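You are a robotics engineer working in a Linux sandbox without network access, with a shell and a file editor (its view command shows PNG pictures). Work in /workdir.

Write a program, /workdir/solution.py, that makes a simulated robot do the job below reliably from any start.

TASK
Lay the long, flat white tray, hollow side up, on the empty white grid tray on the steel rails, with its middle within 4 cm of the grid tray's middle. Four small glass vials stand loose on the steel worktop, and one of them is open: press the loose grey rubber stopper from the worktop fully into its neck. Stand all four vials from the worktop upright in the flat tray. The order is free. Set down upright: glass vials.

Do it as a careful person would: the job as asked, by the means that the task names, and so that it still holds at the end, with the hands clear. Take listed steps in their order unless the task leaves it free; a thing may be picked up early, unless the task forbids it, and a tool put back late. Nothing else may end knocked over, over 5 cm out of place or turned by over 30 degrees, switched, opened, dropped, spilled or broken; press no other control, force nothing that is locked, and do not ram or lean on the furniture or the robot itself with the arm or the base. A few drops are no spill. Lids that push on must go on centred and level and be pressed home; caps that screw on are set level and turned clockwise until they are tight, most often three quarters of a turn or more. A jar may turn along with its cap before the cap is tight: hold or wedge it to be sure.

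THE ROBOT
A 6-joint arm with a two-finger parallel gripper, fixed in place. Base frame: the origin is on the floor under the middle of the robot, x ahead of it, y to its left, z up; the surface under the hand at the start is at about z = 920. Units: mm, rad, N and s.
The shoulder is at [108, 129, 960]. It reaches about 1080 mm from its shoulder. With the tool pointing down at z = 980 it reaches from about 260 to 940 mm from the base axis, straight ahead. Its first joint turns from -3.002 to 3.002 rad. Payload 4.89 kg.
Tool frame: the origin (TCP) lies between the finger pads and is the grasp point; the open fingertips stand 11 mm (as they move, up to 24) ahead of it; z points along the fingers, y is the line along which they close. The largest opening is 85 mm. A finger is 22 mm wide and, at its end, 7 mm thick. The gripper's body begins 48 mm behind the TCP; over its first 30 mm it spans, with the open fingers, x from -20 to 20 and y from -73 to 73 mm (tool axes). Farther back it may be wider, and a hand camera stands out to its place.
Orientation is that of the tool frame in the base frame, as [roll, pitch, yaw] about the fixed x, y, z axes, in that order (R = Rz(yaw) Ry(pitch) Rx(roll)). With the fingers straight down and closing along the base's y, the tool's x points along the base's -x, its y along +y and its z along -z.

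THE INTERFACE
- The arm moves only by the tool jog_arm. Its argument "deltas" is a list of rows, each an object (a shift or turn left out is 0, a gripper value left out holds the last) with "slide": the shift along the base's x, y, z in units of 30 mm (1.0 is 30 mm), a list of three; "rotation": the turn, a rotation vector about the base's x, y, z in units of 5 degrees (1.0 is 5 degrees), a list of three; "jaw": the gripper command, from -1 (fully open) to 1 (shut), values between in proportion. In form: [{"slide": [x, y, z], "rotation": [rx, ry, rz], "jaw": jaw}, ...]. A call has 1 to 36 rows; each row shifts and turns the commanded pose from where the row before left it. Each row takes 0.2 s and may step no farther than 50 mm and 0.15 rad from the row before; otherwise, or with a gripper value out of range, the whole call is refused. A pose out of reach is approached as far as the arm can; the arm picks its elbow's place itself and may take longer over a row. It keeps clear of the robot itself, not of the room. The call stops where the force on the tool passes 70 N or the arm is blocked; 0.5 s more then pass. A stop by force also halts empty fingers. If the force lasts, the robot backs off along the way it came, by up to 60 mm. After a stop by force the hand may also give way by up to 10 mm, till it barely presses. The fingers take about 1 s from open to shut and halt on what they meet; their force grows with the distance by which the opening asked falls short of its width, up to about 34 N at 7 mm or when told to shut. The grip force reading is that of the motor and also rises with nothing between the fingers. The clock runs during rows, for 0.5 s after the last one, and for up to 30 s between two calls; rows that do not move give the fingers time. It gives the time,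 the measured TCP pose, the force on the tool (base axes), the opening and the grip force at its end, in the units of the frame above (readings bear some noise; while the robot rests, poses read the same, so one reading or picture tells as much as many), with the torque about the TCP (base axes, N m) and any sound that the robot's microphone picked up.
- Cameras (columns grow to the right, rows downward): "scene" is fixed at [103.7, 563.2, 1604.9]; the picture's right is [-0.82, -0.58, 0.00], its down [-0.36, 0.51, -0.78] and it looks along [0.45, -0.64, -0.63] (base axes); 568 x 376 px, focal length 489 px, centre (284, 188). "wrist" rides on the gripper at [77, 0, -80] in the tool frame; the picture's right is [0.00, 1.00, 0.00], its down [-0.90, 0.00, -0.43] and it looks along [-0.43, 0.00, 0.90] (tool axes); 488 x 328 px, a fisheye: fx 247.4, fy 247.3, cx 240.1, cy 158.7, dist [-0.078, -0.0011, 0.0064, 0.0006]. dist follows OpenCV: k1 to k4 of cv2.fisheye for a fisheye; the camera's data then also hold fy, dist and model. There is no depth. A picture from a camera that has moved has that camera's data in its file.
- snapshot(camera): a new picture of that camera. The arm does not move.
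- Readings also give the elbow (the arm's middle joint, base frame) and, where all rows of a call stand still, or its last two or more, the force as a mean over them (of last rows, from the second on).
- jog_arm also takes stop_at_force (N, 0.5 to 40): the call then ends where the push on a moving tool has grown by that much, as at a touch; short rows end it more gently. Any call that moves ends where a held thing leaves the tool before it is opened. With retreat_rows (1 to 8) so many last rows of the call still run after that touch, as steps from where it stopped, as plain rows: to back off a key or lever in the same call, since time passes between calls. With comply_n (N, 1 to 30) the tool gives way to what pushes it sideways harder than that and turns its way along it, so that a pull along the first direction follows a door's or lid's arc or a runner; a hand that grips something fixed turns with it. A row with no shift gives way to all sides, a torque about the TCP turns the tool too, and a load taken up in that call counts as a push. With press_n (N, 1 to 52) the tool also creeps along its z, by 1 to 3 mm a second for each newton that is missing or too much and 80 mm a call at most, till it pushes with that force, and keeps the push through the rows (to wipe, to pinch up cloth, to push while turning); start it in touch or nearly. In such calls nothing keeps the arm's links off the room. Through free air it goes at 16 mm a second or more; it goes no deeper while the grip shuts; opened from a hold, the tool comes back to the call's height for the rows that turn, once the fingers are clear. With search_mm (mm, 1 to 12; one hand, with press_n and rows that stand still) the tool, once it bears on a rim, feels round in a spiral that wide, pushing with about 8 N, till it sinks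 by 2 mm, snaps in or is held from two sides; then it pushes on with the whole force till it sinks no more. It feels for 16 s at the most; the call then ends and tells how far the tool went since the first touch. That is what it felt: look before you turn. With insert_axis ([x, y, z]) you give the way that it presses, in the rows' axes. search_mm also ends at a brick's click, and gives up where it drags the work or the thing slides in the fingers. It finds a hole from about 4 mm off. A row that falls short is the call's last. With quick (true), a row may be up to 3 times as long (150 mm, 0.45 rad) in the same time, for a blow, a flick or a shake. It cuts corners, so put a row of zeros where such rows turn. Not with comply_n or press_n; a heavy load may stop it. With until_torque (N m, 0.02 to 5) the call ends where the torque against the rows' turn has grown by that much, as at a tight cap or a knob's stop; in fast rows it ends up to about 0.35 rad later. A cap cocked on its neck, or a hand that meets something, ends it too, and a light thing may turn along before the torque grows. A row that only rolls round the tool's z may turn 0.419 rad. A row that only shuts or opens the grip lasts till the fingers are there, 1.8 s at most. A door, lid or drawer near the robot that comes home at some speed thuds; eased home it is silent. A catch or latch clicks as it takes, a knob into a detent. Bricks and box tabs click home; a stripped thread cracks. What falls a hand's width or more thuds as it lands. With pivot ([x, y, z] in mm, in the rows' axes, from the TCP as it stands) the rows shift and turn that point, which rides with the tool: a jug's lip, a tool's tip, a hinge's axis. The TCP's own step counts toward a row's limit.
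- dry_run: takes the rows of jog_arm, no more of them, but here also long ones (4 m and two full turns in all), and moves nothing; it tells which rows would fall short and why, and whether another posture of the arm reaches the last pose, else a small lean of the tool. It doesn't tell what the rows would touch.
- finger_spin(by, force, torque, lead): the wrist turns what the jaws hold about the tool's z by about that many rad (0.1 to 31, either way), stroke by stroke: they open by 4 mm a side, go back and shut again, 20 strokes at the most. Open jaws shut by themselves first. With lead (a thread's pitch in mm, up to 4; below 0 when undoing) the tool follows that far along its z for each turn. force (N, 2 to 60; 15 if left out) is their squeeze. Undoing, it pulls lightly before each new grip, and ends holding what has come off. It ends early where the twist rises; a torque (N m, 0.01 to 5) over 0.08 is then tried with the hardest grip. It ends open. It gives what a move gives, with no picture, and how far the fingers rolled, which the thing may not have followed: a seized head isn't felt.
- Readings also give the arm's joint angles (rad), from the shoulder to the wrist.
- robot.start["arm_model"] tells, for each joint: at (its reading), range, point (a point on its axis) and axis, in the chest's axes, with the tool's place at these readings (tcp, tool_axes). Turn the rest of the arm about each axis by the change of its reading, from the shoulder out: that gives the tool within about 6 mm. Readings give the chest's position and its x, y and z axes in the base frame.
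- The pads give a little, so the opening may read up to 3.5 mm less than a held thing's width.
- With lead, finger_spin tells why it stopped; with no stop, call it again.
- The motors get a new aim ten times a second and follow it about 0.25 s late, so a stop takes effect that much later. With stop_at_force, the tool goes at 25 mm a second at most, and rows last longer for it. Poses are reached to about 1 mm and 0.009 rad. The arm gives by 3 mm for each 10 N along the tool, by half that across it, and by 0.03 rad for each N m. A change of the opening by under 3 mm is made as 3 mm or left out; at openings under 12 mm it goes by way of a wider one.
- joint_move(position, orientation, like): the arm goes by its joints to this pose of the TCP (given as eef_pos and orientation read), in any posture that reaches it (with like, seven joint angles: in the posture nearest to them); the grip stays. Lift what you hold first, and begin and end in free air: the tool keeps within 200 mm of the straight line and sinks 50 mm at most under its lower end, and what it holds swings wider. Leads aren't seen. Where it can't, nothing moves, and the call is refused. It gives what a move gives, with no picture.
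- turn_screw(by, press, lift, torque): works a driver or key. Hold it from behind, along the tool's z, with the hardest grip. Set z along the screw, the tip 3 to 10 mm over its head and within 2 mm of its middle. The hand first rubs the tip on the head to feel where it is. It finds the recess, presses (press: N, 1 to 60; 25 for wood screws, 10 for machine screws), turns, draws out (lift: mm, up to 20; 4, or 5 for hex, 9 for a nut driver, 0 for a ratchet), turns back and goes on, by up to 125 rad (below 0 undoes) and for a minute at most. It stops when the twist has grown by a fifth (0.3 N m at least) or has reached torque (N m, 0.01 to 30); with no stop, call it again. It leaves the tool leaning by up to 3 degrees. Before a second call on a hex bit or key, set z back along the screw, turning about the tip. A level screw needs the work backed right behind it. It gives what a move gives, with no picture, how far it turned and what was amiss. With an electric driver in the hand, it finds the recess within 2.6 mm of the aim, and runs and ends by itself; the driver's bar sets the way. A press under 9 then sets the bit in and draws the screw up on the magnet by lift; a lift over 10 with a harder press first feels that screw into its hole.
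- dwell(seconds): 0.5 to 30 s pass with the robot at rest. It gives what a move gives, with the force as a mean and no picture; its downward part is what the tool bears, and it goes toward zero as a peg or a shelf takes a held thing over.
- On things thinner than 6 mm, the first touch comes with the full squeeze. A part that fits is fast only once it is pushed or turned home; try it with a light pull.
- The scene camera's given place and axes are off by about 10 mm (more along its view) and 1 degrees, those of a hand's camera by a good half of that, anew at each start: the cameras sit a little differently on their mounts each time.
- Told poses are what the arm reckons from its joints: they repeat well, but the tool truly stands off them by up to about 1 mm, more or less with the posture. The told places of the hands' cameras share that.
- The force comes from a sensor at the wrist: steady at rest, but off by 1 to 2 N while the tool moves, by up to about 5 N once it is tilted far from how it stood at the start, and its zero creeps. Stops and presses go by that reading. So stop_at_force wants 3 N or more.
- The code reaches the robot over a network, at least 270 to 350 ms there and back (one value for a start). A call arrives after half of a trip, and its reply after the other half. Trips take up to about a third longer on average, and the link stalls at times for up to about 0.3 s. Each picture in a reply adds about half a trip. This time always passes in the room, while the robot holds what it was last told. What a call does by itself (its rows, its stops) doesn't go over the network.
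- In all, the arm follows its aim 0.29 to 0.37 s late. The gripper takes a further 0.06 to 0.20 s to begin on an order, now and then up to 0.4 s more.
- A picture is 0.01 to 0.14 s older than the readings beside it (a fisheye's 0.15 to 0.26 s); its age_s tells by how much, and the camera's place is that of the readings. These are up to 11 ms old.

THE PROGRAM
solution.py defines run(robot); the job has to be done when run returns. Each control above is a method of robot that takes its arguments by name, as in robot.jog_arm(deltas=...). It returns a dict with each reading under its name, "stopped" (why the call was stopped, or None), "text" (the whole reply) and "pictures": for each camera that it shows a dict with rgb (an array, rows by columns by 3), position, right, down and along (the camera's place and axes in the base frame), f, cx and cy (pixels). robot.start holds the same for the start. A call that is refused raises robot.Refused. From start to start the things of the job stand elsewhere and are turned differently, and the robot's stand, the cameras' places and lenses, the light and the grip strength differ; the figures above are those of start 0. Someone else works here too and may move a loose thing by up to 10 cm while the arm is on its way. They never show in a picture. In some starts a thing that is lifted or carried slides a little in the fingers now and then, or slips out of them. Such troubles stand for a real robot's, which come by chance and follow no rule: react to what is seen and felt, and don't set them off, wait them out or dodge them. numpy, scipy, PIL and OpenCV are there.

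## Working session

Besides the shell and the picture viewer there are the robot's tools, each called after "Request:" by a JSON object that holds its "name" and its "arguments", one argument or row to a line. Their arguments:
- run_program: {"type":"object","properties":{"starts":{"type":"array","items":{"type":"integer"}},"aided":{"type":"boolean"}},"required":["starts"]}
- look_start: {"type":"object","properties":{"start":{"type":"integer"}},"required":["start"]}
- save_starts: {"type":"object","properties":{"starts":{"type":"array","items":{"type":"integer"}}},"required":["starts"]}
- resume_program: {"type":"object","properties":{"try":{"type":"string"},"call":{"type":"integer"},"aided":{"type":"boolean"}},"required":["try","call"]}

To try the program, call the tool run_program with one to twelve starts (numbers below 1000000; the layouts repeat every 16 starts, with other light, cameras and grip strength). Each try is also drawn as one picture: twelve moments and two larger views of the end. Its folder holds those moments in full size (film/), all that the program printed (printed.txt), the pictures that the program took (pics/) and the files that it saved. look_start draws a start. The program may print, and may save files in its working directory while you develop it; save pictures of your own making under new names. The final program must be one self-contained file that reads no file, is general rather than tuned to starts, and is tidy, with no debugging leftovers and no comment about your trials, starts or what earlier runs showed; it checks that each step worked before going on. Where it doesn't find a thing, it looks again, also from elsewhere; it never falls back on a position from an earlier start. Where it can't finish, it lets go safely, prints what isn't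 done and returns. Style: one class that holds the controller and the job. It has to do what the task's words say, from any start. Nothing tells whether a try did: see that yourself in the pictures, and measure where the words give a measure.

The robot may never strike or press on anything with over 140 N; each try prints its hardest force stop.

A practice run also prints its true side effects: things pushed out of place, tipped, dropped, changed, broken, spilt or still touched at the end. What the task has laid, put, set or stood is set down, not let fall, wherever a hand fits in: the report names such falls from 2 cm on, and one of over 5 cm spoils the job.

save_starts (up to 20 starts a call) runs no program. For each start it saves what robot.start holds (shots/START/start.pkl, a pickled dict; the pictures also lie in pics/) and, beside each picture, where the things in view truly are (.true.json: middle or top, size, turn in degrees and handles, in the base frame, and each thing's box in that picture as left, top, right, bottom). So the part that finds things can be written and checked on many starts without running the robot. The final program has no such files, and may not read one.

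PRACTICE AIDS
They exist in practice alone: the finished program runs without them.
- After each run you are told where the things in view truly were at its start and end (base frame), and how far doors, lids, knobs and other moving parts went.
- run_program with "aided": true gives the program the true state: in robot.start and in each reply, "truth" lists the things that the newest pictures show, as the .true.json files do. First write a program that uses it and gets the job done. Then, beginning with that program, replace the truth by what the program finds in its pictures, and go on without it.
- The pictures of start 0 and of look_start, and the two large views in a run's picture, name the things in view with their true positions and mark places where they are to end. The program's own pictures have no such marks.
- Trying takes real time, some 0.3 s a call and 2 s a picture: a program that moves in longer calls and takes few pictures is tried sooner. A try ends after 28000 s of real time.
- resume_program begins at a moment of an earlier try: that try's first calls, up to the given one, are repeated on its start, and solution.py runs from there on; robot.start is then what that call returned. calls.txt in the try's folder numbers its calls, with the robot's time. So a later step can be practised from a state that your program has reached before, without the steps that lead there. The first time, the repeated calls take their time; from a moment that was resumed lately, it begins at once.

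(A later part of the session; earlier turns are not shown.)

```bash
cd /workdir; ls; ls dev; wc -l dev/main.py; sed -n 1,330p dev/main.py
```

```text
dev
pics
runs
shots
solution.py
start0
trace.txt
aided.py
base.py
bias.py
cal.py
collect.py
crops.py
ev1.py
ev2.py
ev3.py
ev_cal.py
ev_rel.py
ev_tray.py
exp_drop.py
exp_shift.py
exp_slip.py
exp_stop.py
exp_tray.py
geo.py
layouts.py
lids.py
lids2.py
main.py
main_rough.py
main_v1.py
main_v2.py
main_v3.py
meas.py
mont.py
mos.py
off.py
ov.py
pics.py
quality.py
reg.py
reg2.py
reg3.py
reg4.py
slides.py
trace.py
vis.py
864 dev/main.py
"""Stopper the open vial, lay the flat tray on the grid tray and stand the four vials in it.

Everything is found with the wrist camera, by matching the things' known outlines in several
views at once. Heights are felt by touch. Units: mm, rad, N.
"""
from collections import namedtuple
from itertools import combinations
from types import SimpleNamespace

import cv2
import numpy as np
from scipy import ndimage
from scipy.optimize import least_squares
from scipy.spatial.transform import Rotation

# The robot.
WORKTOP_Z = 920.0       # first guess, until the fingers have touched it
FULL_OPENING = 85.0
TIP_REACH = 24.0        # of nearly shut fingertips beyond the TCP
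CAMERA_SETBACK = 77.0
SENSOR_SETBACK = 0.13   # metres from the TCP back to the force sensor
ARM_REACH = 915.0       # from the base axis, fingers down, at working height
ROW_TIME = 0.2
FINGERS_DOWN = Rotation.from_euler("y", np.pi)

# Heights of the TCP over the worktop.
SURVEY_HEIGHT = 235.0
LOOK_HEIGHT = 140.0

# The middle and half size of the area that is searched, and views over it (x, y, height, yaw in
# degrees) that show how the wrist camera sits on its mount.
BENCH = (540, 40), (260, 680)
TURNED_VIEWS = ((50, -150, 140, -45), (0, -150, 130, -90), (0, -150, 130, 90), (60, 0, 130, 0),
                (0, 150, 130, -90), (0, 150, 130, 90), (50, 150, 140, 45))

# The things.
VIAL_COUNT = 4
VIAL_HEIGHT, VIAL_WIDTH = 48.0, 25.0
STOPPER_HEIGHT, STOPPER_WIDTH, FLANGE = 10.0, 19.0, 3.0
TRAY_HALF = np.array([161.0, 47.0])
TRAY_HEIGHT, TRAY_FLOOR, TRAY_WALL, TRAY_WALL_MIDDLE = 18.0, 5.0, 22.0, 36.0
TRAY_WEIGHT = 3.0
TRAY_STEPS = ((149.5, 36.0), (136.0, 25.0))     # half sizes of the two shaded steps inside
GRID_HALF, GRID_HEIGHT = np.array([116.0, 110.0]), 28.0
GRID_PITCH, GRID_HOLE_RADIUS = (36.6, 32.6), 14.0
SLOT_PITCH, SLOT_LIMIT = 38.0, 114.0

# How far over a thing's foot the fingertips end when they hold it.
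STOPPER_GRIP, VIAL_GRIP, TRAY_GRIP = 3.2, 13.0, 5.7

# Heights of a carried thing's foot that clear the vials on the worktop, and those in the tray.
CARRY_LOW, CARRY_HIGH = 66.0, 92.0

Pose = namedtuple("Pose", "xy floor slope heading score", defaults=(0.0, 0.0, 0.0))


def unit(angle):
    return np.stack([np.cos(angle), np.sin(angle)], -1)


def wrap(angle, period=2 * np.pi):
    return (angle + period / 2) % period - period / 2


def distance(a, b):
    return np.linalg.norm(np.subtract(a, b), axis=-1)


def at_height(xy, z):
    xy = np.asarray(xy, float)
    return np.concatenate([xy, np.broadcast_to(z, xy.shape[:-1])[..., None]], -1)


def in_frame(xy, origin, heading):
    """Points as (along, across) in a frame with that origin and heading."""
    return np.subtract(xy, origin) @ unit(np.array([heading, heading + np.pi / 2])).T


def lattice(centre, half, step):
    counts = np.round(np.broadcast_to(half, 2) / step)
    axes = [c + step * np.arange(-n, n + 1) for c, n in zip(centre, counts)]
    return np.stack(np.meshgrid(*axes, indexing="ij"), -1)


def best_index(scores):
    return np.unravel_index(np.argmax(scores), scores.shape)


def round_outline(sections, far, near, flanks, mouth=None):
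    """The outline of an upright round thing, as probes (radius, height, degrees, side).

    Degrees count from the direction away from the camera. The sections (radius, height) are
    the circles that can hide a probe; it is then pushed out to their edge. An open mouth may
    show in place of the far side.
    """
    probes = [(radius, height, sign * angle, side)
              for radius, height, angle in flanks for sign, side in ((1, 0), (-1, 1))]
    probes += [(*near, angle, 2) for angle in range(136, 225, 22)]
    probes += [(*far, angle, 3) for angle in range(-44, 45, 22)]
    probes += [(*mouth, angle, 4) for angle in range(0, 360, 45) if mouth]
    return SimpleNamespace(sections=sections, probes=np.array(probes, float))


STOPPER = round_outline([(9.4, 10), (9.4, 8.3), (4.5, 0)], far=(9.4, 10), near=(9.4, 8.3),
                        flanks=[(9.4, 9.2, angle) for angle in (68, 90, 112)])
LID = round_outline([(9.4, 51), (9.4, 49)], far=(9.4, 51), near=(9.4, 49),
                    flanks=[(9.4, 50, angle) for angle in (68, 90, 112)])
VIAL = round_outline([(12.4, 33), (9.7, 49)], far=(12.4, 33), near=(12, 1.5), mouth=(6.4, 48),
                     flanks=[(12.4, 33, 65), (12.4, 31, 88), (12.4, 22, 92), (12.4, 13, 92),
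                             (12.4, 3, 98), (12.2, 2, 117)])


def tray_drawing(spots):
    """Masks of the flat tray's body and shaded lines, and how much each place counts."""
    size = np.abs(spots)
    lines = np.any([np.abs((size - step).max(-1)) < 1.7 for step in TRAY_STEPS], 0)
    return (size < TRAY_HALF).all(-1), lines, np.where(size[..., 0] > 125, 2.5, 1.0)


def grid_drawing(spots):
    """Masks of the grid tray's body and its five by six holes, and how much each place counts."""
    size, pitch = np.abs(spots), np.array(GRID_PITCH)
    off_hole = (size + pitch * (0.5, 0)) % pitch - pitch / 2
    holes = (distance(off_hole, 0) < GRID_HOLE_RADIUS) & (size < pitch * (2.5, 3)).all(-1)
    return (size < GRID_HALF).all(-1), holes, 1.0


def fine_detail(image, step):
    """What is left of a map (step mm a cell, NaN where unseen) without its broad shading."""
    seen, known = np.isfinite(image).astype(np.float32), np.nan_to_num(image)
    known_sum, seen_sum = (cv2.GaussianBlur(m, (0, 0), 4 / step) for m in (known, seen))
    return (known - known_sum / (seen_sum + 1e-6)) * seen


def follow_patches(first, second, cells, half, within):
    """How far the patches round those cells lie shifted in the second map, and how well they fit."""
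    padded, shifts, fits = np.pad(second, within + 1), [], []
    for row, column in cells - half:
        patch = first[row:, column:][:2 * half + 1, :2 * half + 1]
        area = padded[row:, column:][:2 * (half + within) + 3, :2 * (half + within) + 3]
        scores = cv2.matchTemplate(area, patch, cv2.TM_CCOEFF_NORMED)
        i, j = np.add(best_index(scores[1:-1, 1:-1]), 1)
        before, peak, after = np.transpose([scores[i - 1:i + 2, j], scores[i, j - 1:j + 2]])
        summit = (after - before) / np.maximum(4 * peak - 2 * (before + after), 1e-3)
        shifts.append(np.array([i, j]) - (within + 1) + summit.clip(-1, 1))
        fits.append(scores[i, j])
    return np.array(shifts), np.array(fits)


class VialJob:
    """The controller and the job. A step that goes wrong raises RuntimeError and is retried."""

    def __init__(self, robot):
        self.robot = robot
        self.reading = robot.start
        self.table = WORKTOP_Z
        self.mount = np.zeros(6)        # the wrist camera's true shift and turn on its mount
        self.held = None
        self.views, self.surveys, self.stale = [], 0, True
        self.vials, self.stoppers, self.tray, self.grid = [], [], None, None
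        self.standing = []              # the vials in the flat tray
        self.plugged = None             # where the vial stands that has got the loose stopper

    # ------------------------------------------------------------------ the arm

    @property
    def tcp(self):
        return np.array(self.reading["eef_pos"], float)

    @property
    def attitude(self):
        """The tool's yaw, pitch and roll from fingers straight down."""
        tool = Rotation.from_euler("xyz", self.reading["orientation"])
        return (tool * FINGERS_DOWN.inv()).as_euler("ZYX")

    @property
    def opening(self):
        return self.reading["gripper_width"]

    @property
    def leverage(self):
        """The load's weight times its level offset from the tool's axis, in N mm."""
        moment = self.reading["moment"] + np.cross((0, 0, -SENSOR_SETBACK), self.reading["wrist_force"])
        return 1000 * np.array([moment[1], -moment[0]])

    def within_reach(self, xy, z):
        """The place nearest to xy where the arm can hold the fingers down at that height."""
        reach = ARM_REACH - 0.45 * max(z - self.table - 96, 0)
        return np.multiply(xy, min(1, reach / distance(xy, 0)))

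    def jog(self, rows, **options):
        """Run the rows and tell why they stopped, if they did."""
        self.reading = self.robot.jog_arm(deltas=rows, **options)
        if self.held and self.opening < self.held.width - 6:
            name, self.held = self.held.name, None
            raise RuntimeError(f"the {name} slipped out of the fingers")
        return self.reading["stopped"]

    def rows_to(self, xy, z, yaw, speed):
        """Rows along a straight line from the measured pose, eased at both ends."""
        shift, start = at_height(xy, z) - self.tcp, self.attitude
        turn = np.array([start[0] if yaw is None else yaw, 0.0, 0.0]) - start
        count = max(distance(shift, 0) / (speed * ROW_TIME), distance(turn, 0) / 0.13)
        count = int(min(np.ceil(count) + 2 * (count > 1), 35)) or 1
        shares = np.minimum(np.minimum(np.arange(count), np.arange(count)[::-1]) + 1, 3.0)
        shares /= shares.sum()
        path = Rotation.from_euler("ZYX", start + np.outer(np.cumsum(np.r_[0, shares]), turn))
        turns = (path[1:] * path[:-1].inv()).as_rotvec(degrees=True)
        return [{"slide": (shift * share / 30).tolist(), "rotation": (step / 5).tolist()}
                for share, step in zip(shares, turns)]

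    def move(self, xy, z, yaw=None, speed=220.0):
        """Move through free air and come to rest."""
        stopped = self.jog(self.rows_to(xy, z, yaw, speed) + [{}])
        if stopped:
            raise RuntimeError(f"a move ended early ({stopped})")

    def align(self, xy, z, yaw):
        """Move, then correct what the arm misses."""
        goal = at_height(xy, z)
        self.move(xy, z, yaw, speed=100.0)
        for _ in range(6):
            if distance(self.tcp, goal) < 0.55:
                break
            halfway = (self.tcp + goal) / 2
            self.move(halfway[:2], halfway[2], yaw)

    def rise(self, z):
        if self.tcp[2] < z - 3:
            self.move(self.tcp[:2], z, speed=80.0)

    def travel(self, xy, z, yaw):
        """Go to a place over the things, rising first."""
        self.rise(min(z, self.table + LOOK_HEIGHT) - 10)
        self.move(xy, z, yaw)

    def lower(self, xy, z, yaw, speed=22.0):
        """Go down toward z, and tell whether something stopped the hand on the way."""
        for _ in range(4):
            before = self.tcp[2]
            if not self.jog(self.rows_to(xy, z, yaw, speed), stop_at_force=4.0):
                return False
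            if before - self.tcp[2] < 1.0:
                break
        return True

    def set_jaws(self, *openings):
        """Go through the openings, with a pause at each."""
        self.jog([{"jaw": float(np.clip(1 - 2 * opening / FULL_OPENING, -1, 1))}
                  for opening in np.repeat(openings, 2 if len(openings) > 1 else 1)])

    def grip(self, name, width, floor):
        """Close in small steps on a thing that stands on that floor, and check that it is held."""
        self.set_jaws(*np.arange(width + 6.5, 0.6 * width, -3.2))
        if not width - 4.5 < self.opening < width + 3 or self.reading["grip_force"] < 6:
            self.set_jaws(width + 14)
            raise RuntimeError(f"the fingers missed the {name}")
        self.held = SimpleNamespace(name=name, width=width, source=self.tcp[:2],
                                    yaw=self.attitude[0], hang=self.tcp[2] - floor)

    def carry(self, xy, foot, yaw, speed=150.0):
        """Move the held thing, with its foot at that height."""
        self.move(xy, foot + self.held.hang, yaw, speed)

    def touch_down(self, xy, floor, yaw, sag):
        """Lower the held thing until it bears on the floor; it may have sagged in the fingers."""
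        z = floor + self.held.hang
        if not self.lower(xy, z - 6, yaw, speed=15.0):
            raise RuntimeError(f"nothing bore the {self.held.name}")
        if self.tcp[2] > z + sag:
            raise RuntimeError(f"something is in the way under the {self.held.name}")

    def let_go(self):
        width, self.held = self.held.width, None
        self.set_jaws(width + 16)
        self.rise(self.tcp[2] + 60)

    def free_yaw(self, xy, opening):
        """A yaw for gripping at xy that keeps the fingers off the neighbours.

        Toward the worktop's ends the hand turns its narrow side to the equipment there.
        """
        liked = np.clip(2 * np.arctan2(xy[1], xy[0]), -np.pi / 2, np.pi / 2)
        yaws = np.radians(np.arange(-90, 91, 10))
        return min(yaws, key=lambda yaw: 4 * abs(yaw - liked)
                   - min(self.clearance(xy, yaw, opening), 18.0))

    def clearance(self, xy, yaw, opening, mind_tray=True):
        """The room between the lowered fingers and the nearest other thing."""
        others = [thing.xy for thing in self.vials + self.stoppers + self.standing
                  if distance(thing.xy, xy) > 15]
        gaps = np.abs(in_frame(np.reshape(others, (-1, 2)), xy, yaw)) - (12, opening / 2 + 18)
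        room = np.min(distance(np.maximum(gaps, 0), 0) - VIAL_WIDTH / 2, initial=np.inf)
        if mind_tray and self.tray:
            tips = xy + np.outer((-1, 1), unit(yaw + np.pi / 2)) * (opening / 2 + 4)
            gaps = np.abs(in_frame(tips, self.tray.xy, self.tray.heading)) - TRAY_HALF
            room = min(room, gaps.max(-1).min() - 8)
        return room

    # ------------------------------------------------------------------ the camera

    def picture(self):
        """A wrist picture as log brightness, NaN where the hand or the lens's rim hides it."""
        lens = self.robot.snapshot(camera="wrist")["pictures"]["wrist"]
        grey = cv2.cvtColor(lens["rgb"], cv2.COLOR_RGB2GRAY).astype(np.float32)
        rows, columns = np.indices(grey.shape)
        aside, below = np.abs(columns - lens["cx"]), rows - lens["cy"]
        past_hand = (below < 28) | (aside > 125 + 1.3 * (below - 32))
        if not self.held:
            past_hand |= (aside < 0.7 * self.opening) & (below < 135)
        seen = past_hand & (np.hypot(aside, below) < 242)
        axes = np.array([lens["right"], lens["down"], lens["along"]]).T
        whole = np.log(grey + 15)
        return SimpleNamespace(lens=lens, whole=whole, light=np.where(seen, whole, np.nan),
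                               axes=Rotation.from_matrix(axes).as_matrix())

    def look(self, xy, height, yaw):
        """A picture with the TCP over xy, or as near to it as the arm reaches."""
        if not self.held and self.opening < FULL_OPENING - 5:
            self.rise(self.table + 115)
            self.set_jaws(FULL_OPENING)
        self.travel(self.within_reach(xy, self.table + height), self.table + height, yaw)
        return self.picture()

    def eye(self, view):
        return view.lens["position"] + view.axes @ self.mount[:3]

    def gaze(self, view):
        return view.axes @ Rotation.from_rotvec(self.mount[3:]).as_matrix()
```

```bash
cd /workdir; sed -n 330,900p dev/main.py
```

```text
    def project(self, view, points):
        """Pixels of base-frame points in the fisheye."""
        lens, ray = view.lens, (points - self.eye(view)) @ self.gaze(view)
        off_axis = np.hypot(ray[..., 0], ray[..., 1]) + 1e-6
        angle = np.arctan2(off_axis, ray[..., 2])
        scale = angle * np.polyval([*lens["dist"][::-1], 1.0], angle ** 2) / off_axis
        return ray[..., :2] * scale[..., None] * (lens["f"], lens["fy"]) + (lens["cx"], lens["cy"])

    def sample(self, view, xy, z):
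        """The view's log brightness at points of the plane z."""
        pixels = self.project(view, at_height(xy, z))
        return ndimage.map_coordinates(view.light, [pixels[..., 1], pixels[..., 0]],
                                       order=1, cval=np.nan)

    def dullest(self, views, xy, z):
        """The least brightness over the views: steel loses its glare, white stays white."""
        return np.fmin.reduce([self.sample(view, xy, z) for view in views])

    def tie_marks(self, views, within):
        """For pairs of views, the rays in both to the same marks in the worktop's steel."""
        step, half = 2.0, 12
        spots, seen, grain = lattice(*BENCH, step), [], []
        for view, eye in zip(views, map(self.eye, views)):
            steep = distance(spots, eye[:2]) < 1.3 * (eye[2] - self.table)
            light = np.full(steep.shape, np.nan, np.float32)
            light[steep] = self.sample(view, spots[steep], self.table)
            seen.append(np.isfinite(light))
            grain.append(np.tanh(fine_detail(light, step) / 0.04))

        def rays(view, cells):
            return view, (at_height(spots[0, 0] + step * cells, self.table) - self.eye(view)) @ self.gaze(view)

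        for a, b in combinations(range(len(views)), 2):
            shared = cv2.erode(np.uint8(seen[a] & seen[b]), np.ones((2 * half + 1,) * 2), borderValue=0)
            corners = shared.any() and cv2.goodFeaturesToTrack(grain[a], 60, 0.02, half, mask=shared,
                                                               blockSize=2 * half + 1)
            if isinstance(corners, np.ndarray):
                cells = corners[:, 0, ::-1].astype(int)
                shifts, fits = follow_patches(grain[a], grain[b], cells, half, int(within / step))
                sure = fits > 0.45
                yield rays(views[a], cells[sure]), rays(views[b], (cells + shifts)[sure])

    def calibrate(self, views):
        """Find how the camera sits on its mount, so that the worktop's marks agree in all views."""
        def landing(view, rays):
            eye, rays = self.eye(view), rays @ self.gaze(view).T
            return eye[:2] + rays[:, :2] * (self.table - eye[2]) / rays[:, 2:]

        def misses():
            return np.concatenate([landing(*first) - landing(*second) for first, second in ties])

        def errors(mount, weights):
            self.mount = mount
            return np.r_[(misses() * weights[:, None]).ravel(), mount[:3] * 0.1, mount[3:] * 40]

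        for within, tolerances in ((60, (32, 16, 8, 6, 4)), (30, (8, 4, 3, 2)), (8, (2, 1, 1)), (4, (0.6, 0.6, 0.6))):
            ties = list(self.tie_marks(views, within))
            for tolerance in tolerances:
                weights = 1 / (1 + (distance(misses(), 0) / tolerance) ** 2)
                self.mount = least_squares(errors, self.mount, args=(weights,), x_scale="jac", max_nfev=3).x

    # ------------------------------------------------------------------ round things

    def outline_steps(self, view, shape, spots, floor, gap):
        """How much brighter it is just outside than just inside the outline, for each probe."""
        eye = self.eye(view)
        depth, away = eye[2] - floor, spots - eye[:2]
        radius, height, degrees, side = shape.probes.T
        angle = np.radians(degrees)
        normal = unit(np.arctan2(away[:, 1:], away[:, :1]) + angle)
        zoom = depth / (depth - height)
        extent = radius * zoom
        for section_radius, section_height in shape.sections:
            section_zoom = depth / (depth - section_height)
            lead = distance(away, 0)[:, None] * (section_zoom - zoom)
            room = (section_radius * section_zoom) ** 2 - (lead * np.sin(angle)) ** 2
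            edge = lead * np.cos(angle) + np.sqrt(np.abs(room))
            extent = np.maximum(extent, np.where((room > 0) & (side < 4), edge, 0))
        edge = eye[:2] + away[:, None] * zoom[:, None] + extent[..., None] * normal
        return (self.sample(view, edge + gap * normal, floor)
                - self.sample(view, edge - gap * normal, floor))

    def evidence(self, views, shape, spots, floor, gap, full_step):
        """For each spot and each of the outline's four sides, how well it shows (-1 to 1)."""
        flat = spots.reshape(-1, 2)
        sides = np.equal.outer(shape.probes[:, 3], np.unique(shape.probes[:, 3]))
        sides = sides / sides.sum(0)
        total, weight = np.zeros((2, len(flat), sides.shape[1]))
        for view in views:
            eye = self.eye(view)
            steepness = 1 - (distance(flat, eye[:2]) / (eye[2] - floor)) ** 2
            use = steepness > 0
            steps = self.outline_steps(view, shape, flat[use], floor, gap)
            total[use] += steepness[use, None] * (np.tanh(np.nan_to_num(steps) / full_step) @ sides)
            weight[use] += steepness[use, None] * (np.isfinite(steps) @ sides)
        shown = np.maximum.reduceat(total / (weight + 0.3), range(4), axis=1)
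        return shown.reshape(spots.shape[:-1] + (4,))

    def likeness(self, views, shape, spots, floor, gap=1.6):
        """How much the views show the shape at the spots; the weaker sides count most."""
        sides = self.evidence(views, shape, spots, floor, gap, 0.12)
        return np.sort(sides, -1) @ (0.25, 0.45, 0.2, 0.1)

    def locate(self, views, shape, xy, floor, within):
        """The best fit of the shape near xy, to a fraction of a pixel."""
        spots = lattice(xy, within, 1.0)
        scores = self.likeness(views, shape, spots, floor)
        xy = spots[best_index(scores)]
        for half, step in ((1.8, 0.6), (0.6, 0.15)):
            spots = lattice(xy, half, step)
            fits = self.evidence(views, shape, spots, floor, 1.2, 0.25).mean(-1)
            xy = spots[best_index(ndimage.uniform_filter(fits, 3, mode="nearest"))]
        return SimpleNamespace(xy=xy, floor=floor, score=scores.max())

    def detect(self, views, shape, spots, floor, least):
        """The places among the spots where the shape shows, best first."""
        scores, found = self.likeness(views, shape, spots, floor, gap=1.8), []
        while len(found) < 10 and scores.max(initial=0) > 0.6 * least:
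            found.append(self.locate(views, shape, spots[np.argmax(scores)], floor, 3))
            scores[distance(spots, found[-1].xy) < 20] = 0
        return sorted((f for f in found if f.score > least), key=lambda f: -f.score)

    def is_stoppered(self, views, vial):
        """A stopper is evenly darker than its surroundings; an open neck has a bright lip."""
        ring, z = unit(np.arange(16) * np.pi / 8), vial.floor + VIAL_HEIGHT + 2
        votes = 0.0
        for view in views:
            top = self.sample(view, vial.xy + np.multiply.outer((2, 5, 7), ring), z)
            around = self.sample(view, vial.xy + 20 * ring, z)
            if np.isfinite(top).all() and np.isfinite(around).any() and distance(self.eye(view)[:2], vial.xy) < 240:
                dark, bright = np.percentile(top, (10, 90))
                votes += (np.nanmedian(around) - bright) - (bright - dark) + 0.05
        return votes > 0

    # ------------------------------------------------------------------ flat things

    def match(self, views, drawing, height, guess, half, step, headings):
        """The pose near the guess at which a white thing's drawing fits the views best.

        The drawing lies that high over the guess's floor, which rises along x by its slope.
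        """
        local = lattice((0, 0), 184, step)
        margin = len(local) // 2
        spots = lattice(guess.xy, np.add(half, margin * step), step)
        floor = guess.floor + guess.slope * (spots[..., 0] - guess.xy[0])
        z = floor + height
        maps = [self.sample(view, spots, z) for view in views]
        weights = np.array([np.isfinite(m) / (1 + (distance(spots, e[:2]) / (e[2] - z)) ** 2) ** 2
                            for m, e in zip(maps, map(self.eye, views))])
        details = np.array([np.tanh(fine_detail(m, step) / 0.04) for m in maps])
        detail = np.float32((details * weights).sum(0) / (weights.sum(0) + 0.1))
        dull = np.fmin.reduce(maps)
        white = np.nan_to_num(np.clip(1 + 2 * (dull - np.nanpercentile(dull, 99)), 0, 1), nan=0.5)
        fits = []
        for heading in headings:
            body, marks, emphasis = drawing(in_frame(local, 0, heading))
            pattern = fine_detail(np.float32(np.where(body, ~marks, 0.6)), step) * emphasis
            scores = (cv2.matchTemplate(detail, np.float32(pattern / np.abs(pattern).sum()), cv2.TM_CCORR)
                      * cv2.matchTemplate(np.float32(white), np.float32(body / body.sum()), cv2.TM_CCORR))
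            cell = tuple(np.add(best_index(scores), margin))
            fits.append(Pose(spots[cell], floor[cell], guess.slope, heading, scores.max()))
        return max(fits, key=lambda fit: fit.score)

    def refit_tray(self, views, tray):
        return self.match(views, tray_drawing, TRAY_HEIGHT - 5, tray, 5, 1.0,
                          tray.heading + np.radians(np.arange(-2, 2.1, 0.5)))

    def find_tray(self, views, guess, half):
        tray = self.refit_tray(views, self.match(views, tray_drawing, TRAY_HEIGHT - 5, guess, half, 2.0,
                                                 np.radians(np.arange(-90, 90, 1.5))))
        return tray if tray.score > 0.09 else None

    def find_grid(self, views, centre, half):
        grid = self.match(views, grid_drawing, 0, Pose(centre, self.table + GRID_HEIGHT), half, 2.0,
                          np.radians(np.arange(-20, 21, 2)))
        return grid if grid.score > 0.09 else None

    # ------------------------------------------------------------------ looking round

    def survey(self):
        """Photograph the worktop along two lanes, from other places each time."""
        shift = np.array([(0, 0), (35, 60), (-30, -50)][self.surveys % 3])
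        stations = np.clip(np.linspace(-470, 500, 6) + shift[1], -500, 510)
        if self.tcp[1] > 0:
            stations = stations[::-1]
        route = [(450 + shift[0], y) for y in stations] + [(670 + shift[0], y) for y in stations[::-1]]
        turned = [] if self.surveys else [self.look(np.add(BENCH[0], offset), height, np.radians(degrees))
                                          for *offset, height, degrees in TURNED_VIEWS]
        self.rise(self.table + SURVEY_HEIGHT)
        self.views = [self.look(xy, SURVEY_HEIGHT, 0.0) for xy in route]
        if turned:
            self.calibrate(turned + self.views)
        self.surveys += 1
        self.stale = False
        self.read_survey()

    def read_survey(self):
        """Note the tray, the grid tray, and the vials and stoppers on the worktop."""
        spots = lattice(*BENCH, 2.5)
        dull = ndimage.median_filter(np.nan_to_num(self.dullest(self.views, spots, self.table)), 11)
        steel = np.median(dull[(np.abs(spots - BENCH[0]) < (80, 400)).all(-1)])
        worktop = ndimage.binary_opening(dull > steel - 0.35, np.ones((25, 25)))
        worktop = ndimage.binary_erosion(ndimage.binary_closing(worktop, np.ones((15, 15))), iterations=3)
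        self.grid = self.grid or self.find_grid(self.views, (840, 0), (160, 500))
        if self.grid:
            worktop &= spots[..., 0] < self.grid.xy[0] - GRID_HALF[0] - 20
        if not self.tray_laid():
            self.tray = self.seek_tray()
        self.vials = self.detect(self.views, VIAL, spots[worktop], self.table, 0.45)
        for vial in self.vials:
            vial.stoppered = self.is_stoppered(self.views, vial)
            worktop &= distance(spots, vial.xy) > 22
        self.stoppers = self.detect(self.views, STOPPER, spots[worktop], self.table, 0.6)

    def seek_tray(self):
        """The flat tray on the worktop, on the grid tray, or leaning from the one onto the other."""
        fits = [self.find_tray(self.views, Pose((620, 0), self.table), (300, 600))]
        if self.grid:
            edge = self.grid.xy - (GRID_HALF[0], 0)
            fits += [self.find_tray(self.views, Pose(edge, self.grid.floor, slope), (240, 160))
                     for slope in (0.0, 0.13)]
        return max(filter(None, fits), key=lambda fit: fit.score, default=None)

    def refresh(self):
        if self.stale:
            self.survey()

    def inspect(self, thing, shape, opening, least):
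        """Look closely at a thing from where it is to be gripped; None if it isn't there."""
        yaw = self.free_yaw(thing.xy, opening)
        views = [self.look(thing.xy, LOOK_HEIGHT + thing.floor - self.table, yaw)]
        seen = self.locate(views, shape, thing.xy, thing.floor, 14)
        if seen.score < least + 0.2:
            views.append(self.look_down_on(thing.xy, yaw))
            seen = self.locate(views, shape, thing.xy, thing.floor, 14)
        if seen.score < least:
            return None
        thing.xy, thing.yaw, thing.views = seen.xy, yaw, views
        return thing

    def look_down_on(self, xy, yaw):
        """A picture with the camera right over xy."""
        yaw = np.clip(yaw, -0.5, 0.5)
        return self.look(xy + (CAMERA_SETBACK - 7) * unit(yaw), LOOK_HEIGHT, yaw)

    def next_vial(self, stoppered):
        """A vial on the worktop, checked closely; the survey is repeated if things have moved."""
        for _ in range(2):
            self.refresh()
            for vial in sorted(self.vials, key=lambda v: (v.stoppered != stoppered, v.score < 0.55,
                                                          distance(v.xy, self.tcp[:2]))):
                if self.inspect(vial, VIAL, 45.0, 0.4):
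                    vial.stoppered = self.is_stoppered(vial.views, vial)
                    if vial.stoppered == stoppered:
                        return vial
                else:
                    self.vials = [other for other in self.vials if other is not vial]
                    if vial.score > 0.55:
                        break
            self.stale = True
        raise RuntimeError(f"no {'stoppered' if stoppered else 'open'} vial was found")

    def hover(self, thing, shapes, name, height, opening):
        """Bring the opened fingertips just over a thing, and see that it is still there."""
        self.set_jaws(opening)
        self.align(thing.xy, thing.floor + height + TIP_REACH + 12, thing.yaw)
        views = [self.picture()]
        if all(self.locate(views, shape, thing.xy, thing.floor, 2).score < 0.42 for shape in shapes):
            raise RuntimeError(f"the {name} isn't where it was seen")

    # ------------------------------------------------------------------ the stopper

    def stopper_vial(self):
        self.refresh()
        if self.stoppers:
            self.next_vial(stoppered=False)
            self.pick_stopper()
            self.insert_stopper(self.next_vial(stoppered=False))
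        if self.plugged is None:
            raise RuntimeError("the loose stopper wasn't found")
        self.press_stopper(self.plugged_vial())
        self.plugged_vial()

    def pick_stopper(self):
        stopper = self.stoppers and self.inspect(self.stoppers[0], STOPPER, 32.0, 0.45)
        if not stopper:
            raise RuntimeError("the stopper isn't where it was seen")
        xy, yaw = stopper.xy, stopper.yaw
        self.hover(stopper, [STOPPER], "stopper", STOPPER_HEIGHT, 34.0)
        touched = self.lower(xy, self.table + TIP_REACH - 8, yaw, speed=15.0)
        table = self.tcp[2] - TIP_REACH + 0.5
        if not touched or abs(table - self.table) > 5:
            raise RuntimeError("the fingers didn't come down beside the stopper")
        self.mount[:3] += (table - self.table) * self.views[0].axes[2]
        self.table = table
        self.align(xy, table + TIP_REACH + STOPPER_GRIP, yaw)
        self.grip("stopper", STOPPER_WIDTH, table)
        self.stoppers = []

    def stopper_offset(self):
        """Where the held stopper's middle lies from the TCP, if its free edges show clearly."""
        view = self.picture()
        view.light = view.whole
        offsets = in_frame(lattice((0, 0), (6, 1.5), 0.15), 0, -self.attitude[0])
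        sides = self.evidence([view], STOPPER, self.tcp[:2] + offsets, self.tcp[2] - self.held.hang, 1.2, 0.4)
        fits = ndimage.uniform_filter(sides[..., 2:].mean(-1), 5, mode="nearest")
        return offsets[best_index(fits)] if fits.max() > 0.42 else np.zeros(2)

    def insert_stopper(self, vial):
        """Lower the held stopper's plug into the vial's neck and let go."""
        yaw, mouth = vial.yaw, self.table + VIAL_HEIGHT
        views = vial.views + ([self.look_down_on(vial.xy, yaw)] if len(vial.views) < 2 else [])
        for nudge in ((0, 0), (1.5, 0), (-1.5, 0), (0, 1.5), (0, -1.5)):
            seen = self.locate(views, VIAL, vial.xy, self.table, 8)
            if seen.score < 0.4:
                raise RuntimeError("the open vial isn't where it was seen")
            vial.xy = seen.xy
            self.carry(vial.xy, mouth + 25, yaw)
            xy = vial.xy + nudge - self.stopper_offset()
            on_lip = mouth + self.held.hang
            self.align(xy, on_lip + 5, yaw)
            if not self.lower(xy, on_lip - 11, yaw, speed=10.0):
                raise RuntimeError("the stopper met no vial")
            if self.tcp[2] < on_lip - 1.6:
                self.plugged = vial.xy
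                self.let_go()
                return
            views = [self.look_down_on(vial.xy, yaw)]
        raise RuntimeError("the stopper didn't enter the neck")

    def plugged_vial(self):
        """The vial that has got the stopper, if a close look shows it standing with it."""
        vial = min(self.vials, key=lambda v: distance(v.xy, self.plugged), default=None)
        if not (vial and self.inspect(vial, VIAL, 0.0, 0.45) and self.is_stoppered(vial.views, vial)):
            raise RuntimeError("the stopper didn't stay in the neck")
        vial.stoppered = True
        return vial

    def press_stopper(self, vial):
        """Press the stopper home with shut fingertips; it snaps in and then sits lower."""
        seated = self.table + VIAL_HEIGHT + FLANGE + TIP_REACH
        self.set_jaws(0.0)
        for force in (35.0, 42.0, 50.0):
            self.align(vial.xy, seated + 12, vial.yaw)
            if not self.lower(vial.xy, seated - 4, vial.yaw, speed=12.0):
                raise RuntimeError("the fingertips missed the stopper")
            self.jog([{}] * 15, press_n=force)
            snapped, low = "snap" in str(self.reading.get("heard")), self.tcp[2] < seated + 0.3
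            self.move(self.tcp[:2], self.tcp[2] + 45, vial.yaw, speed=60.0)
            if snapped or (low and force > 35):
                return
        raise RuntimeError("the stopper didn't go home")

    # ------------------------------------------------------------------ the tray

    def tray_on_grid(self):
        return bool(self.tray and self.grid and self.tray.floor > self.grid.floor - 5
                    and (np.abs(self.tray.xy - self.grid.xy) < GRID_HALF).all())

    def tray_laid(self):
        return self.tray_on_grid() and distance(self.tray.xy, self.grid.xy) < 32

    def tray_goal(self):
        return self.within_reach(self.grid.xy, self.grid.floor)

    def lay_tray(self):
        self.refresh()
        if not self.tray or not self.grid:
            raise RuntimeError(f"the {'grid tray' if self.tray else 'flat tray'} wasn't found")
        if not self.tray_on_grid():
            side, yaw = self.pick_tray(), self.grid.heading
            xy = self.tray_goal() + side * TRAY_WALL_MIDDLE * unit(yaw + np.pi / 2)
            self.carry(self.tcp[:2], self.table + CARRY_LOW, None, speed=50.0)
            self.carry(xy, self.table + CARRY_LOW, yaw, speed=120.0)
            self.carry(xy, self.grid.floor + 18, yaw, speed=50.0)
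            self.touch_down(xy, self.grid.floor, yaw, sag=22.0)
            self.let_go()
        self.check_tray()

    def pick_tray(self):
        """Pinch the middle of a long wall; gives which: 1 for the tool's left, -1 for its right."""
        tray = self.tray
        for _ in range(3):
            across = wrap(tray.heading + np.pi / 2, np.pi)
            views = [self.look(tray.xy, LOOK_HEIGHT + 40, yaw) for yaw in (across, wrap(tray.heading, np.pi))]
            before, tray = tray, self.find_tray(views, tray, 120)
            if not tray:
                raise RuntimeError("the flat tray isn't where it was seen")
            if distance(before.xy, tray.xy) < 15:
                break
        self.tray, yaw = tray, wrap(tray.heading, np.pi)
        walls = {side: tray.xy + side * TRAY_WALL_MIDDLE * unit(yaw + np.pi / 2) for side in (1, -1)}
        side = max(walls, key=lambda s: min(self.clearance(walls[s], yaw, 44.0, mind_tray=False), 25)
                   - s * np.sign(self.grid.xy[1]))
        xy, z = walls[side], tray.floor + TRAY_FLOOR + TIP_REACH
        self.set_jaws(44.0)
        self.move(xy, self.table + LOOK_HEIGHT - 30, yaw)
        self.align(xy, z + 30, yaw)
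        unloaded = self.leverage
        if not self.lower(xy, z - 16, yaw, speed=18.0):
            raise RuntimeError("the fingers didn't meet the tray")
        floor = self.tcp[2] - (TIP_REACH - 2) - TRAY_FLOOR     # open fingers are a little shorter
        self.move(xy, floor + TRAY_GRIP + TIP_REACH, yaw)
        self.grip("flat tray", TRAY_WALL + 2, floor)
        self.carry(xy, floor + 10, yaw, speed=25.0)
        if distance(xy + (self.leverage - unloaded) / TRAY_WEIGHT, tray.xy) > 30:
            self.touch_down(xy, floor, yaw, sag=22.0)
            self.let_go()
            raise RuntimeError("the flat tray's weight isn't where its middle was seen")
        return side

    def check_tray(self):
        """See that the flat tray lies in the grid tray's middle; slide it there if it doesn't."""
        self.view_grid()
        if not self.tray_laid():
            self.slide_tray()
            self.view_grid()
        if not self.tray_laid():
            raise RuntimeError("the flat tray isn't in the middle of the grid tray")

    def view_grid(self):
        """Note where the grid tray and the flat tray lie, and where stoppers top standing vials."""
        views = [self.look(self.grid.xy + shift, LOOK_HEIGHT + 60, yaw)
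                 for shift, yaw in (((0, 30), 1.4), ((-40, 0), 0.0), ((0, -30), -1.4))]
        self.grid = self.find_grid(views, self.grid.xy, 110) or self.grid
        self.tray = self.find_tray(views, self.grid, 130)
        if not self.tray_on_grid():
            raise RuntimeError("the flat tray isn't on the grid tray")
        spots = lattice(self.tray.xy, 140, 2.0)
        well = (np.abs(in_frame(spots, self.tray.xy, self.tray.heading)) < (128, 16)).all(-1)
        self.standing = self.detect(views, LID, spots[well], self.tray.floor + TRAY_FLOOR, 0.45)

    def slide_tray(self):
        """Pinch a long wall where no vial stands, and ease the flat tray along the grid tray."""
        tray, shift = self.tray, self.tray_goal() - self.tray.xy
        yaw, z = wrap(tray.heading, np.pi), tray.floor + TRAY_FLOOR + 3 + TIP_REACH
        walls = [tray.xy + along * unit(yaw) + side * TRAY_WALL_MIDDLE * unit(yaw + np.pi / 2)
                 for along in sorted(range(-115, 116, 5), key=abs) for side in (1, -1)]
        free = [xy for xy in walls if max(distance(xy, 0), distance(xy + shift, 0)) < ARM_REACH
                and self.clearance(xy, yaw, 40.0, mind_tray=False) > 11]
        if not free:
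            raise RuntimeError("the flat tray's walls are out of reach")
        xy, over = free[0], self.table + CARRY_HIGH + TIP_REACH
        self.set_jaws(40.0)
        self.align(self.within_reach(xy, over), over, yaw)
        if self.lower(xy, z + 20, yaw) or self.lower(xy, z, yaw):
            raise RuntimeError("something stopped the fingers over the flat tray")
        self.grip("flat tray", TRAY_WALL + 2, tray.floor)
        for to in (at_height(xy, z + 2), at_height(xy + shift, z + 2), at_height(xy + shift, z)):
            if self.jog(self.rows_to(to[:2], to[2], yaw, 22.0), stop_at_force=15.0):
                break
        self.let_go()

    # ------------------------------------------------------------------ the vials

    def fill_tray(self):
        self.lay_tray()
        while (count := len(self.standing)) < VIAL_COUNT:
            slot = self.free_slot()
            self.pick_vial(self.next_vial(stoppered=True))
            self.stand_vial(slot)
            self.check_tray()
            if len(self.standing) <= count:
                raise RuntimeError("a vial isn't standing in the tray")

    def free_slot(self):
        """The farthest free place on the tray's middle line, so that vials seldom pass over others."""
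        axis = unit(wrap(self.tray.heading, np.pi))
        first = np.clip(ARM_REACH - distance(self.tray.xy, 0), 3 * SLOT_PITCH - SLOT_LIMIT, 1.5 * SLOT_PITCH)
        for along in np.arange(first, -SLOT_LIMIT - 5, -1.0):
            slot = self.tray.xy + along * axis
            if all(distance(slot, vial.xy) > SLOT_PITCH - 2 for vial in self.standing):
                return slot
        raise RuntimeError("there is no room in the tray")

    def pick_vial(self, vial):
        z = vial.floor + VIAL_GRIP + TIP_REACH
        self.hover(vial, [LID, VIAL], "vial", VIAL_HEIGHT, 45.0)
        if self.lower(vial.xy, z, vial.yaw):
            raise RuntimeError("something stopped the fingers over a vial")
        self.grip("vial", VIAL_WIDTH, vial.floor)
        self.vials = [other for other in self.vials if other is not vial]

    def stand_vial(self, slot):
        """Carry the held vial low, set it down, and let go once a picture shows the tray still there."""
        in_the_way = any(distance(vial.xy, 0) < distance(slot, 0) for vial in self.standing)
        foot, yaw = self.table + (CARRY_HIGH if in_the_way else CARRY_LOW), wrap(self.tray.heading, np.pi)
        self.carry(self.tcp[:2], foot, None, speed=60.0)
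        self.carry(self.within_reach(slot, foot + self.held.hang), foot, yaw)
        self.touch_down(slot, self.tray.floor + TRAY_FLOOR, yaw, sag=11.0)
        if self.refit_tray([self.picture()], self.tray).score < 0.027:
            raise RuntimeError("the flat tray isn't under the vial as it was seen")
        self.let_go()

    # ------------------------------------------------------------------ the job

    def recover(self):
        """Put back what is held and lift the hand clear."""
        try:
            if self.held:
                source, yaw = self.held.source, self.held.yaw
                self.rise(self.table + CARRY_HIGH + self.held.hang)
                self.carry(source, self.table + CARRY_HIGH, yaw)
                self.lower(source, self.table + self.held.hang - 6, yaw)
                self.let_go()
            self.rise(self.table + LOOK_HEIGHT)
        except (RuntimeError, self.robot.Refused) as trouble:
            print(f"While clearing the hand: {trouble}.")
        self.stale = True

    def attempt(self, step, tries):
        for _ in range(tries):
            try:
                step()
                return True
            except (RuntimeError, self.robot.Refused) as trouble:
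                print(f"Trouble: {trouble}.")
                self.recover()
        return False

    def run(self):
        undone = []
        if not self.attempt(self.stopper_vial, 5):
            undone.append("the stopper isn't in the open vial")
        self.attempt(self.fill_tray, 9)
        if not self.tray_laid():
            undone.append("the flat tray isn't in the middle of the grid tray")
        if len(self.standing) < VIAL_COUNT:
            undone.append("not all vials stand in the flat tray")
        print("Not done: " + "; ".join(undone) + "." if undone else "Done.")


def run(robot):
    VialJob(robot).run()
```

```bash
cd /workdir; cat dev/trace.py; cat dev/off.py; cat dev/pics.py; cat dev/mont.py; ls runs | tail -15; cat runs/027_start59/printed.txt; ls runs/027_start59; wc runs/027_start59/trace.txt; ls runs/027_start59/pics | wc -l
```

```text
# ---- development tracing (not part of the final program)
def _trace():
    import builtins, functools
    global _OUT
    out = _OUT = open("trace.txt", "w", buffering=1)
    def fmt(x):
        if isinstance(x, SimpleNamespace):
            return "{" + " ".join(f"{k}={fmt(v)}" for k, v in vars(x).items() if k in ("xy", "score", "heading", "stoppered", "floor", "yaw", "tilt")) + "}"
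        if isinstance(x, Pose):
            return "{" + " ".join(f"{k}={fmt(v)}" for k, v in x._asdict().items()) + "}"
        if isinstance(x, (list, tuple)):
            return "[" + " ".join(fmt(v) for v in x) + "]"
        if isinstance(x, np.ndarray):
            return str(np.round(x, 2).tolist()) if x.size < 9 else "arr"
        if isinstance(x, (float, np.floating)):
            return f"{x:.2f}"
        return str(x)
    count = [0]
    def wrap_method(name):
        f = getattr(VialJob, name, None)
        if f is None:
            return
        @functools.wraps(f)
        def g(self, *a, **k):
            try:
                r = f(self, *a, **k)
            finally:
                if name == "jog":
                    count[0] += 1
                    l = self.reading
                    out.write(f"  #{count[0]} t{l['time']:.0f} {l['eef_pos']} att{np.round(np.degrees(self.attitude)).tolist()} F{l['wrist_force']} M{l['moment']} w{l['gripper_width']} g{l['grip_force']} {k or ''} {(l['stopped'] or '')[:90]} {l.get('heard', '')}\n")
            if name == "picture":
                count[0] += 1
                out.write(f"  #{count[0]} picture\n")
            elif name == "read_survey":
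                out.write(f"SURVEY vials {fmt(self.vials)} stoppers {fmt(self.stoppers)} tray {fmt(self.tray)} grid {fmt(self.grid)}\n")
            elif name == "view_grid":
                out.write(f"STANDING {fmt(self.standing)}\n")
            elif name == "calibrate":
                out.write(f"MOUNT {fmt(self.mount[:3])} {fmt(np.degrees(self.mount[3:]))} table {self.table:.1f}\n")
            elif name == "refit_tray":
                if self.held: out.write(f"RELEASE {r.score:.3f}\n")
            elif name != "jog":
                out.write(f"{name} -> {fmt(r)}\n")
            return r
        setattr(VialJob, name, g)
    for n in ("jog picture read_survey calibrate inspect next_vial stopper_offset locate_ find_tray find_grid refit_tray view_grid slide_tray stand_vial free_slot "
              "pick_tray pick_stopper pick_vial insert_stopper press_stopper lay_tray grip touch_down recover "
              "held_vial_pose held_stopper_pose lying_vials stopper_posture raise_vial turn_stopper").split():
        wrap_method(n)
    old = builtins.print
    def p(*a, **k):
        old(*a, **k); old("PRINT", *a, file=out)
    builtins.print = p
_trace()

_locate = VialJob.locate
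def _loc(self, views, shape, xy, floor, within):
    r = _locate(self, views, shape, xy, floor, within)
    if within != 3:
        _OUT.write(f"    locate n{len(views)} w{within} d{np.round(r.xy - xy, 1).tolist()} s{r.score:.2f}\n")
    return r
VialJob.locate = _loc
"""offline access to a run's pictures through the real program's methods"""
import sys,re,importlib,numpy as np
sys.path.insert(0,'/workdir/dev')
from types import SimpleNamespace as NS
from pics import pics
import main
def view_of(job,lens,width=85.,held=None):
    job.robot=NS(snapshot=lambda camera:{'pictures':{'wrist':lens}})
    job.reading={'gripper_width':width}; job.held=held
    return main.VialJob.picture(job)
def newjob(cls=None):
    return (cls or main.VialJob)(NS(start={'gripper_width':85.}))
def load(run,n=None,cls=None):
    job=newjob(cls); P=pics(run); ks=sorted(P)[:n]
    return job,{k:view_of(job,P[k]) for k in ks}
def mount_of(run):
    for l in open(run+'/trace.txt'):
        if l.startswith('MOUNT'):
            a=[eval(x) for x in re.findall(r'\[[^\]]*\]',l)]
            return np.r_[a[0],np.radians(a[1])]
import glob,json,cv2,numpy as np,re
def pics(run):
    """list of (call number, lens dict) for the snapshots of a run"""
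    fs=sorted(glob.glob(f'{run}/pics/*_wrist.png'),key=lambda f:int(re.findall(r'(\d+)_wrist',f)[0]))[1:]
    calls=[int(l.split()[0]) for l in open(f'{run}/calls.txt') if 'snapshot' in l]
    out={}
    for c,f in zip(calls,fs):
        l=json.load(open(f[:-3]+'json')); l['rgb']=cv2.imread(f)[:,:,::-1].copy(); l['file']=f
        for k in ('position','right','down','along'): l[k]=np.array(l[k])
        out[c]=l
    assert len(calls)==len(fs),(len(calls),len(fs))
    return out
import sys,pickle,cv2,numpy as np
def mont(ims,cols,out,scale=1):
    ims=[cv2.resize(i,None,fx=scale,fy=scale,interpolation=cv2.INTER_CUBIC) if scale!=1 else i for i in ims]
    h=max(i.shape[0] for i in ims); w=max(i.shape[1] for i in ims)
    ims=[np.pad(i if i.ndim==3 else np.dstack([i]*3),((0,h-i.shape[0]),(0,w-i.shape[1]),(0,0))) for i in ims]
    while len(ims)%cols: ims.append(np.zeros_like(ims[0]))
    cv2.imwrite(out,np.vstack([np.hstack(ims[k:k+cols]) for k in range(0,len(ims),cols)]))
if __name__=='__main__':
    L=pickle.load(open(sys.argv[1],'rb'))
    mont([np.ascontiguousarray(l['pic']['rgb'][:,:,::-1]) for l in L],3,'/tmp/m.png')
021_start59
021_start60
021_start61
027_start131
027_start140
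027_start158
027_start162
027_start166
027_start173
027_start185
027_start188
027_start198
027_start54
027_start58
027_start59
Trouble: the vial slipped out of the fingers.
Trouble: the vial isn't where it was seen.
Trouble: no stoppered vial was found.
Trouble: no stoppered vial was found.
Trouble: the vial isn't where it was seen.
Trouble: the vial isn't where it was seen.
Trouble: no stoppered vial was found.
Trouble: no stoppered vial was found.
Trouble: the vial isn't where it was seen.
Not done: not all vials stand in the flat tray.
calls.txt
film
film.png
pics
printed.txt
solution.py
trace.txt
  832  8445 60810 runs/027_start59/trace.txt
528
```

```bash
cd /workdir; cat runs/027_start185/printed.txt
```

```text
Trouble: the vial slipped out of the fingers.
Trouble: something stopped the fingers over a vial.
Trouble: no stoppered vial was found.
Trouble: no stoppered vial was found.
Trouble: the vial isn't where it was seen.
Trouble: the fingers missed the vial.
Trouble: no stoppered vial was found.
Trouble: no stoppered vial was found.
Trouble: no stoppered vial was found.
Not done: not all vials stand in the flat tray.
```

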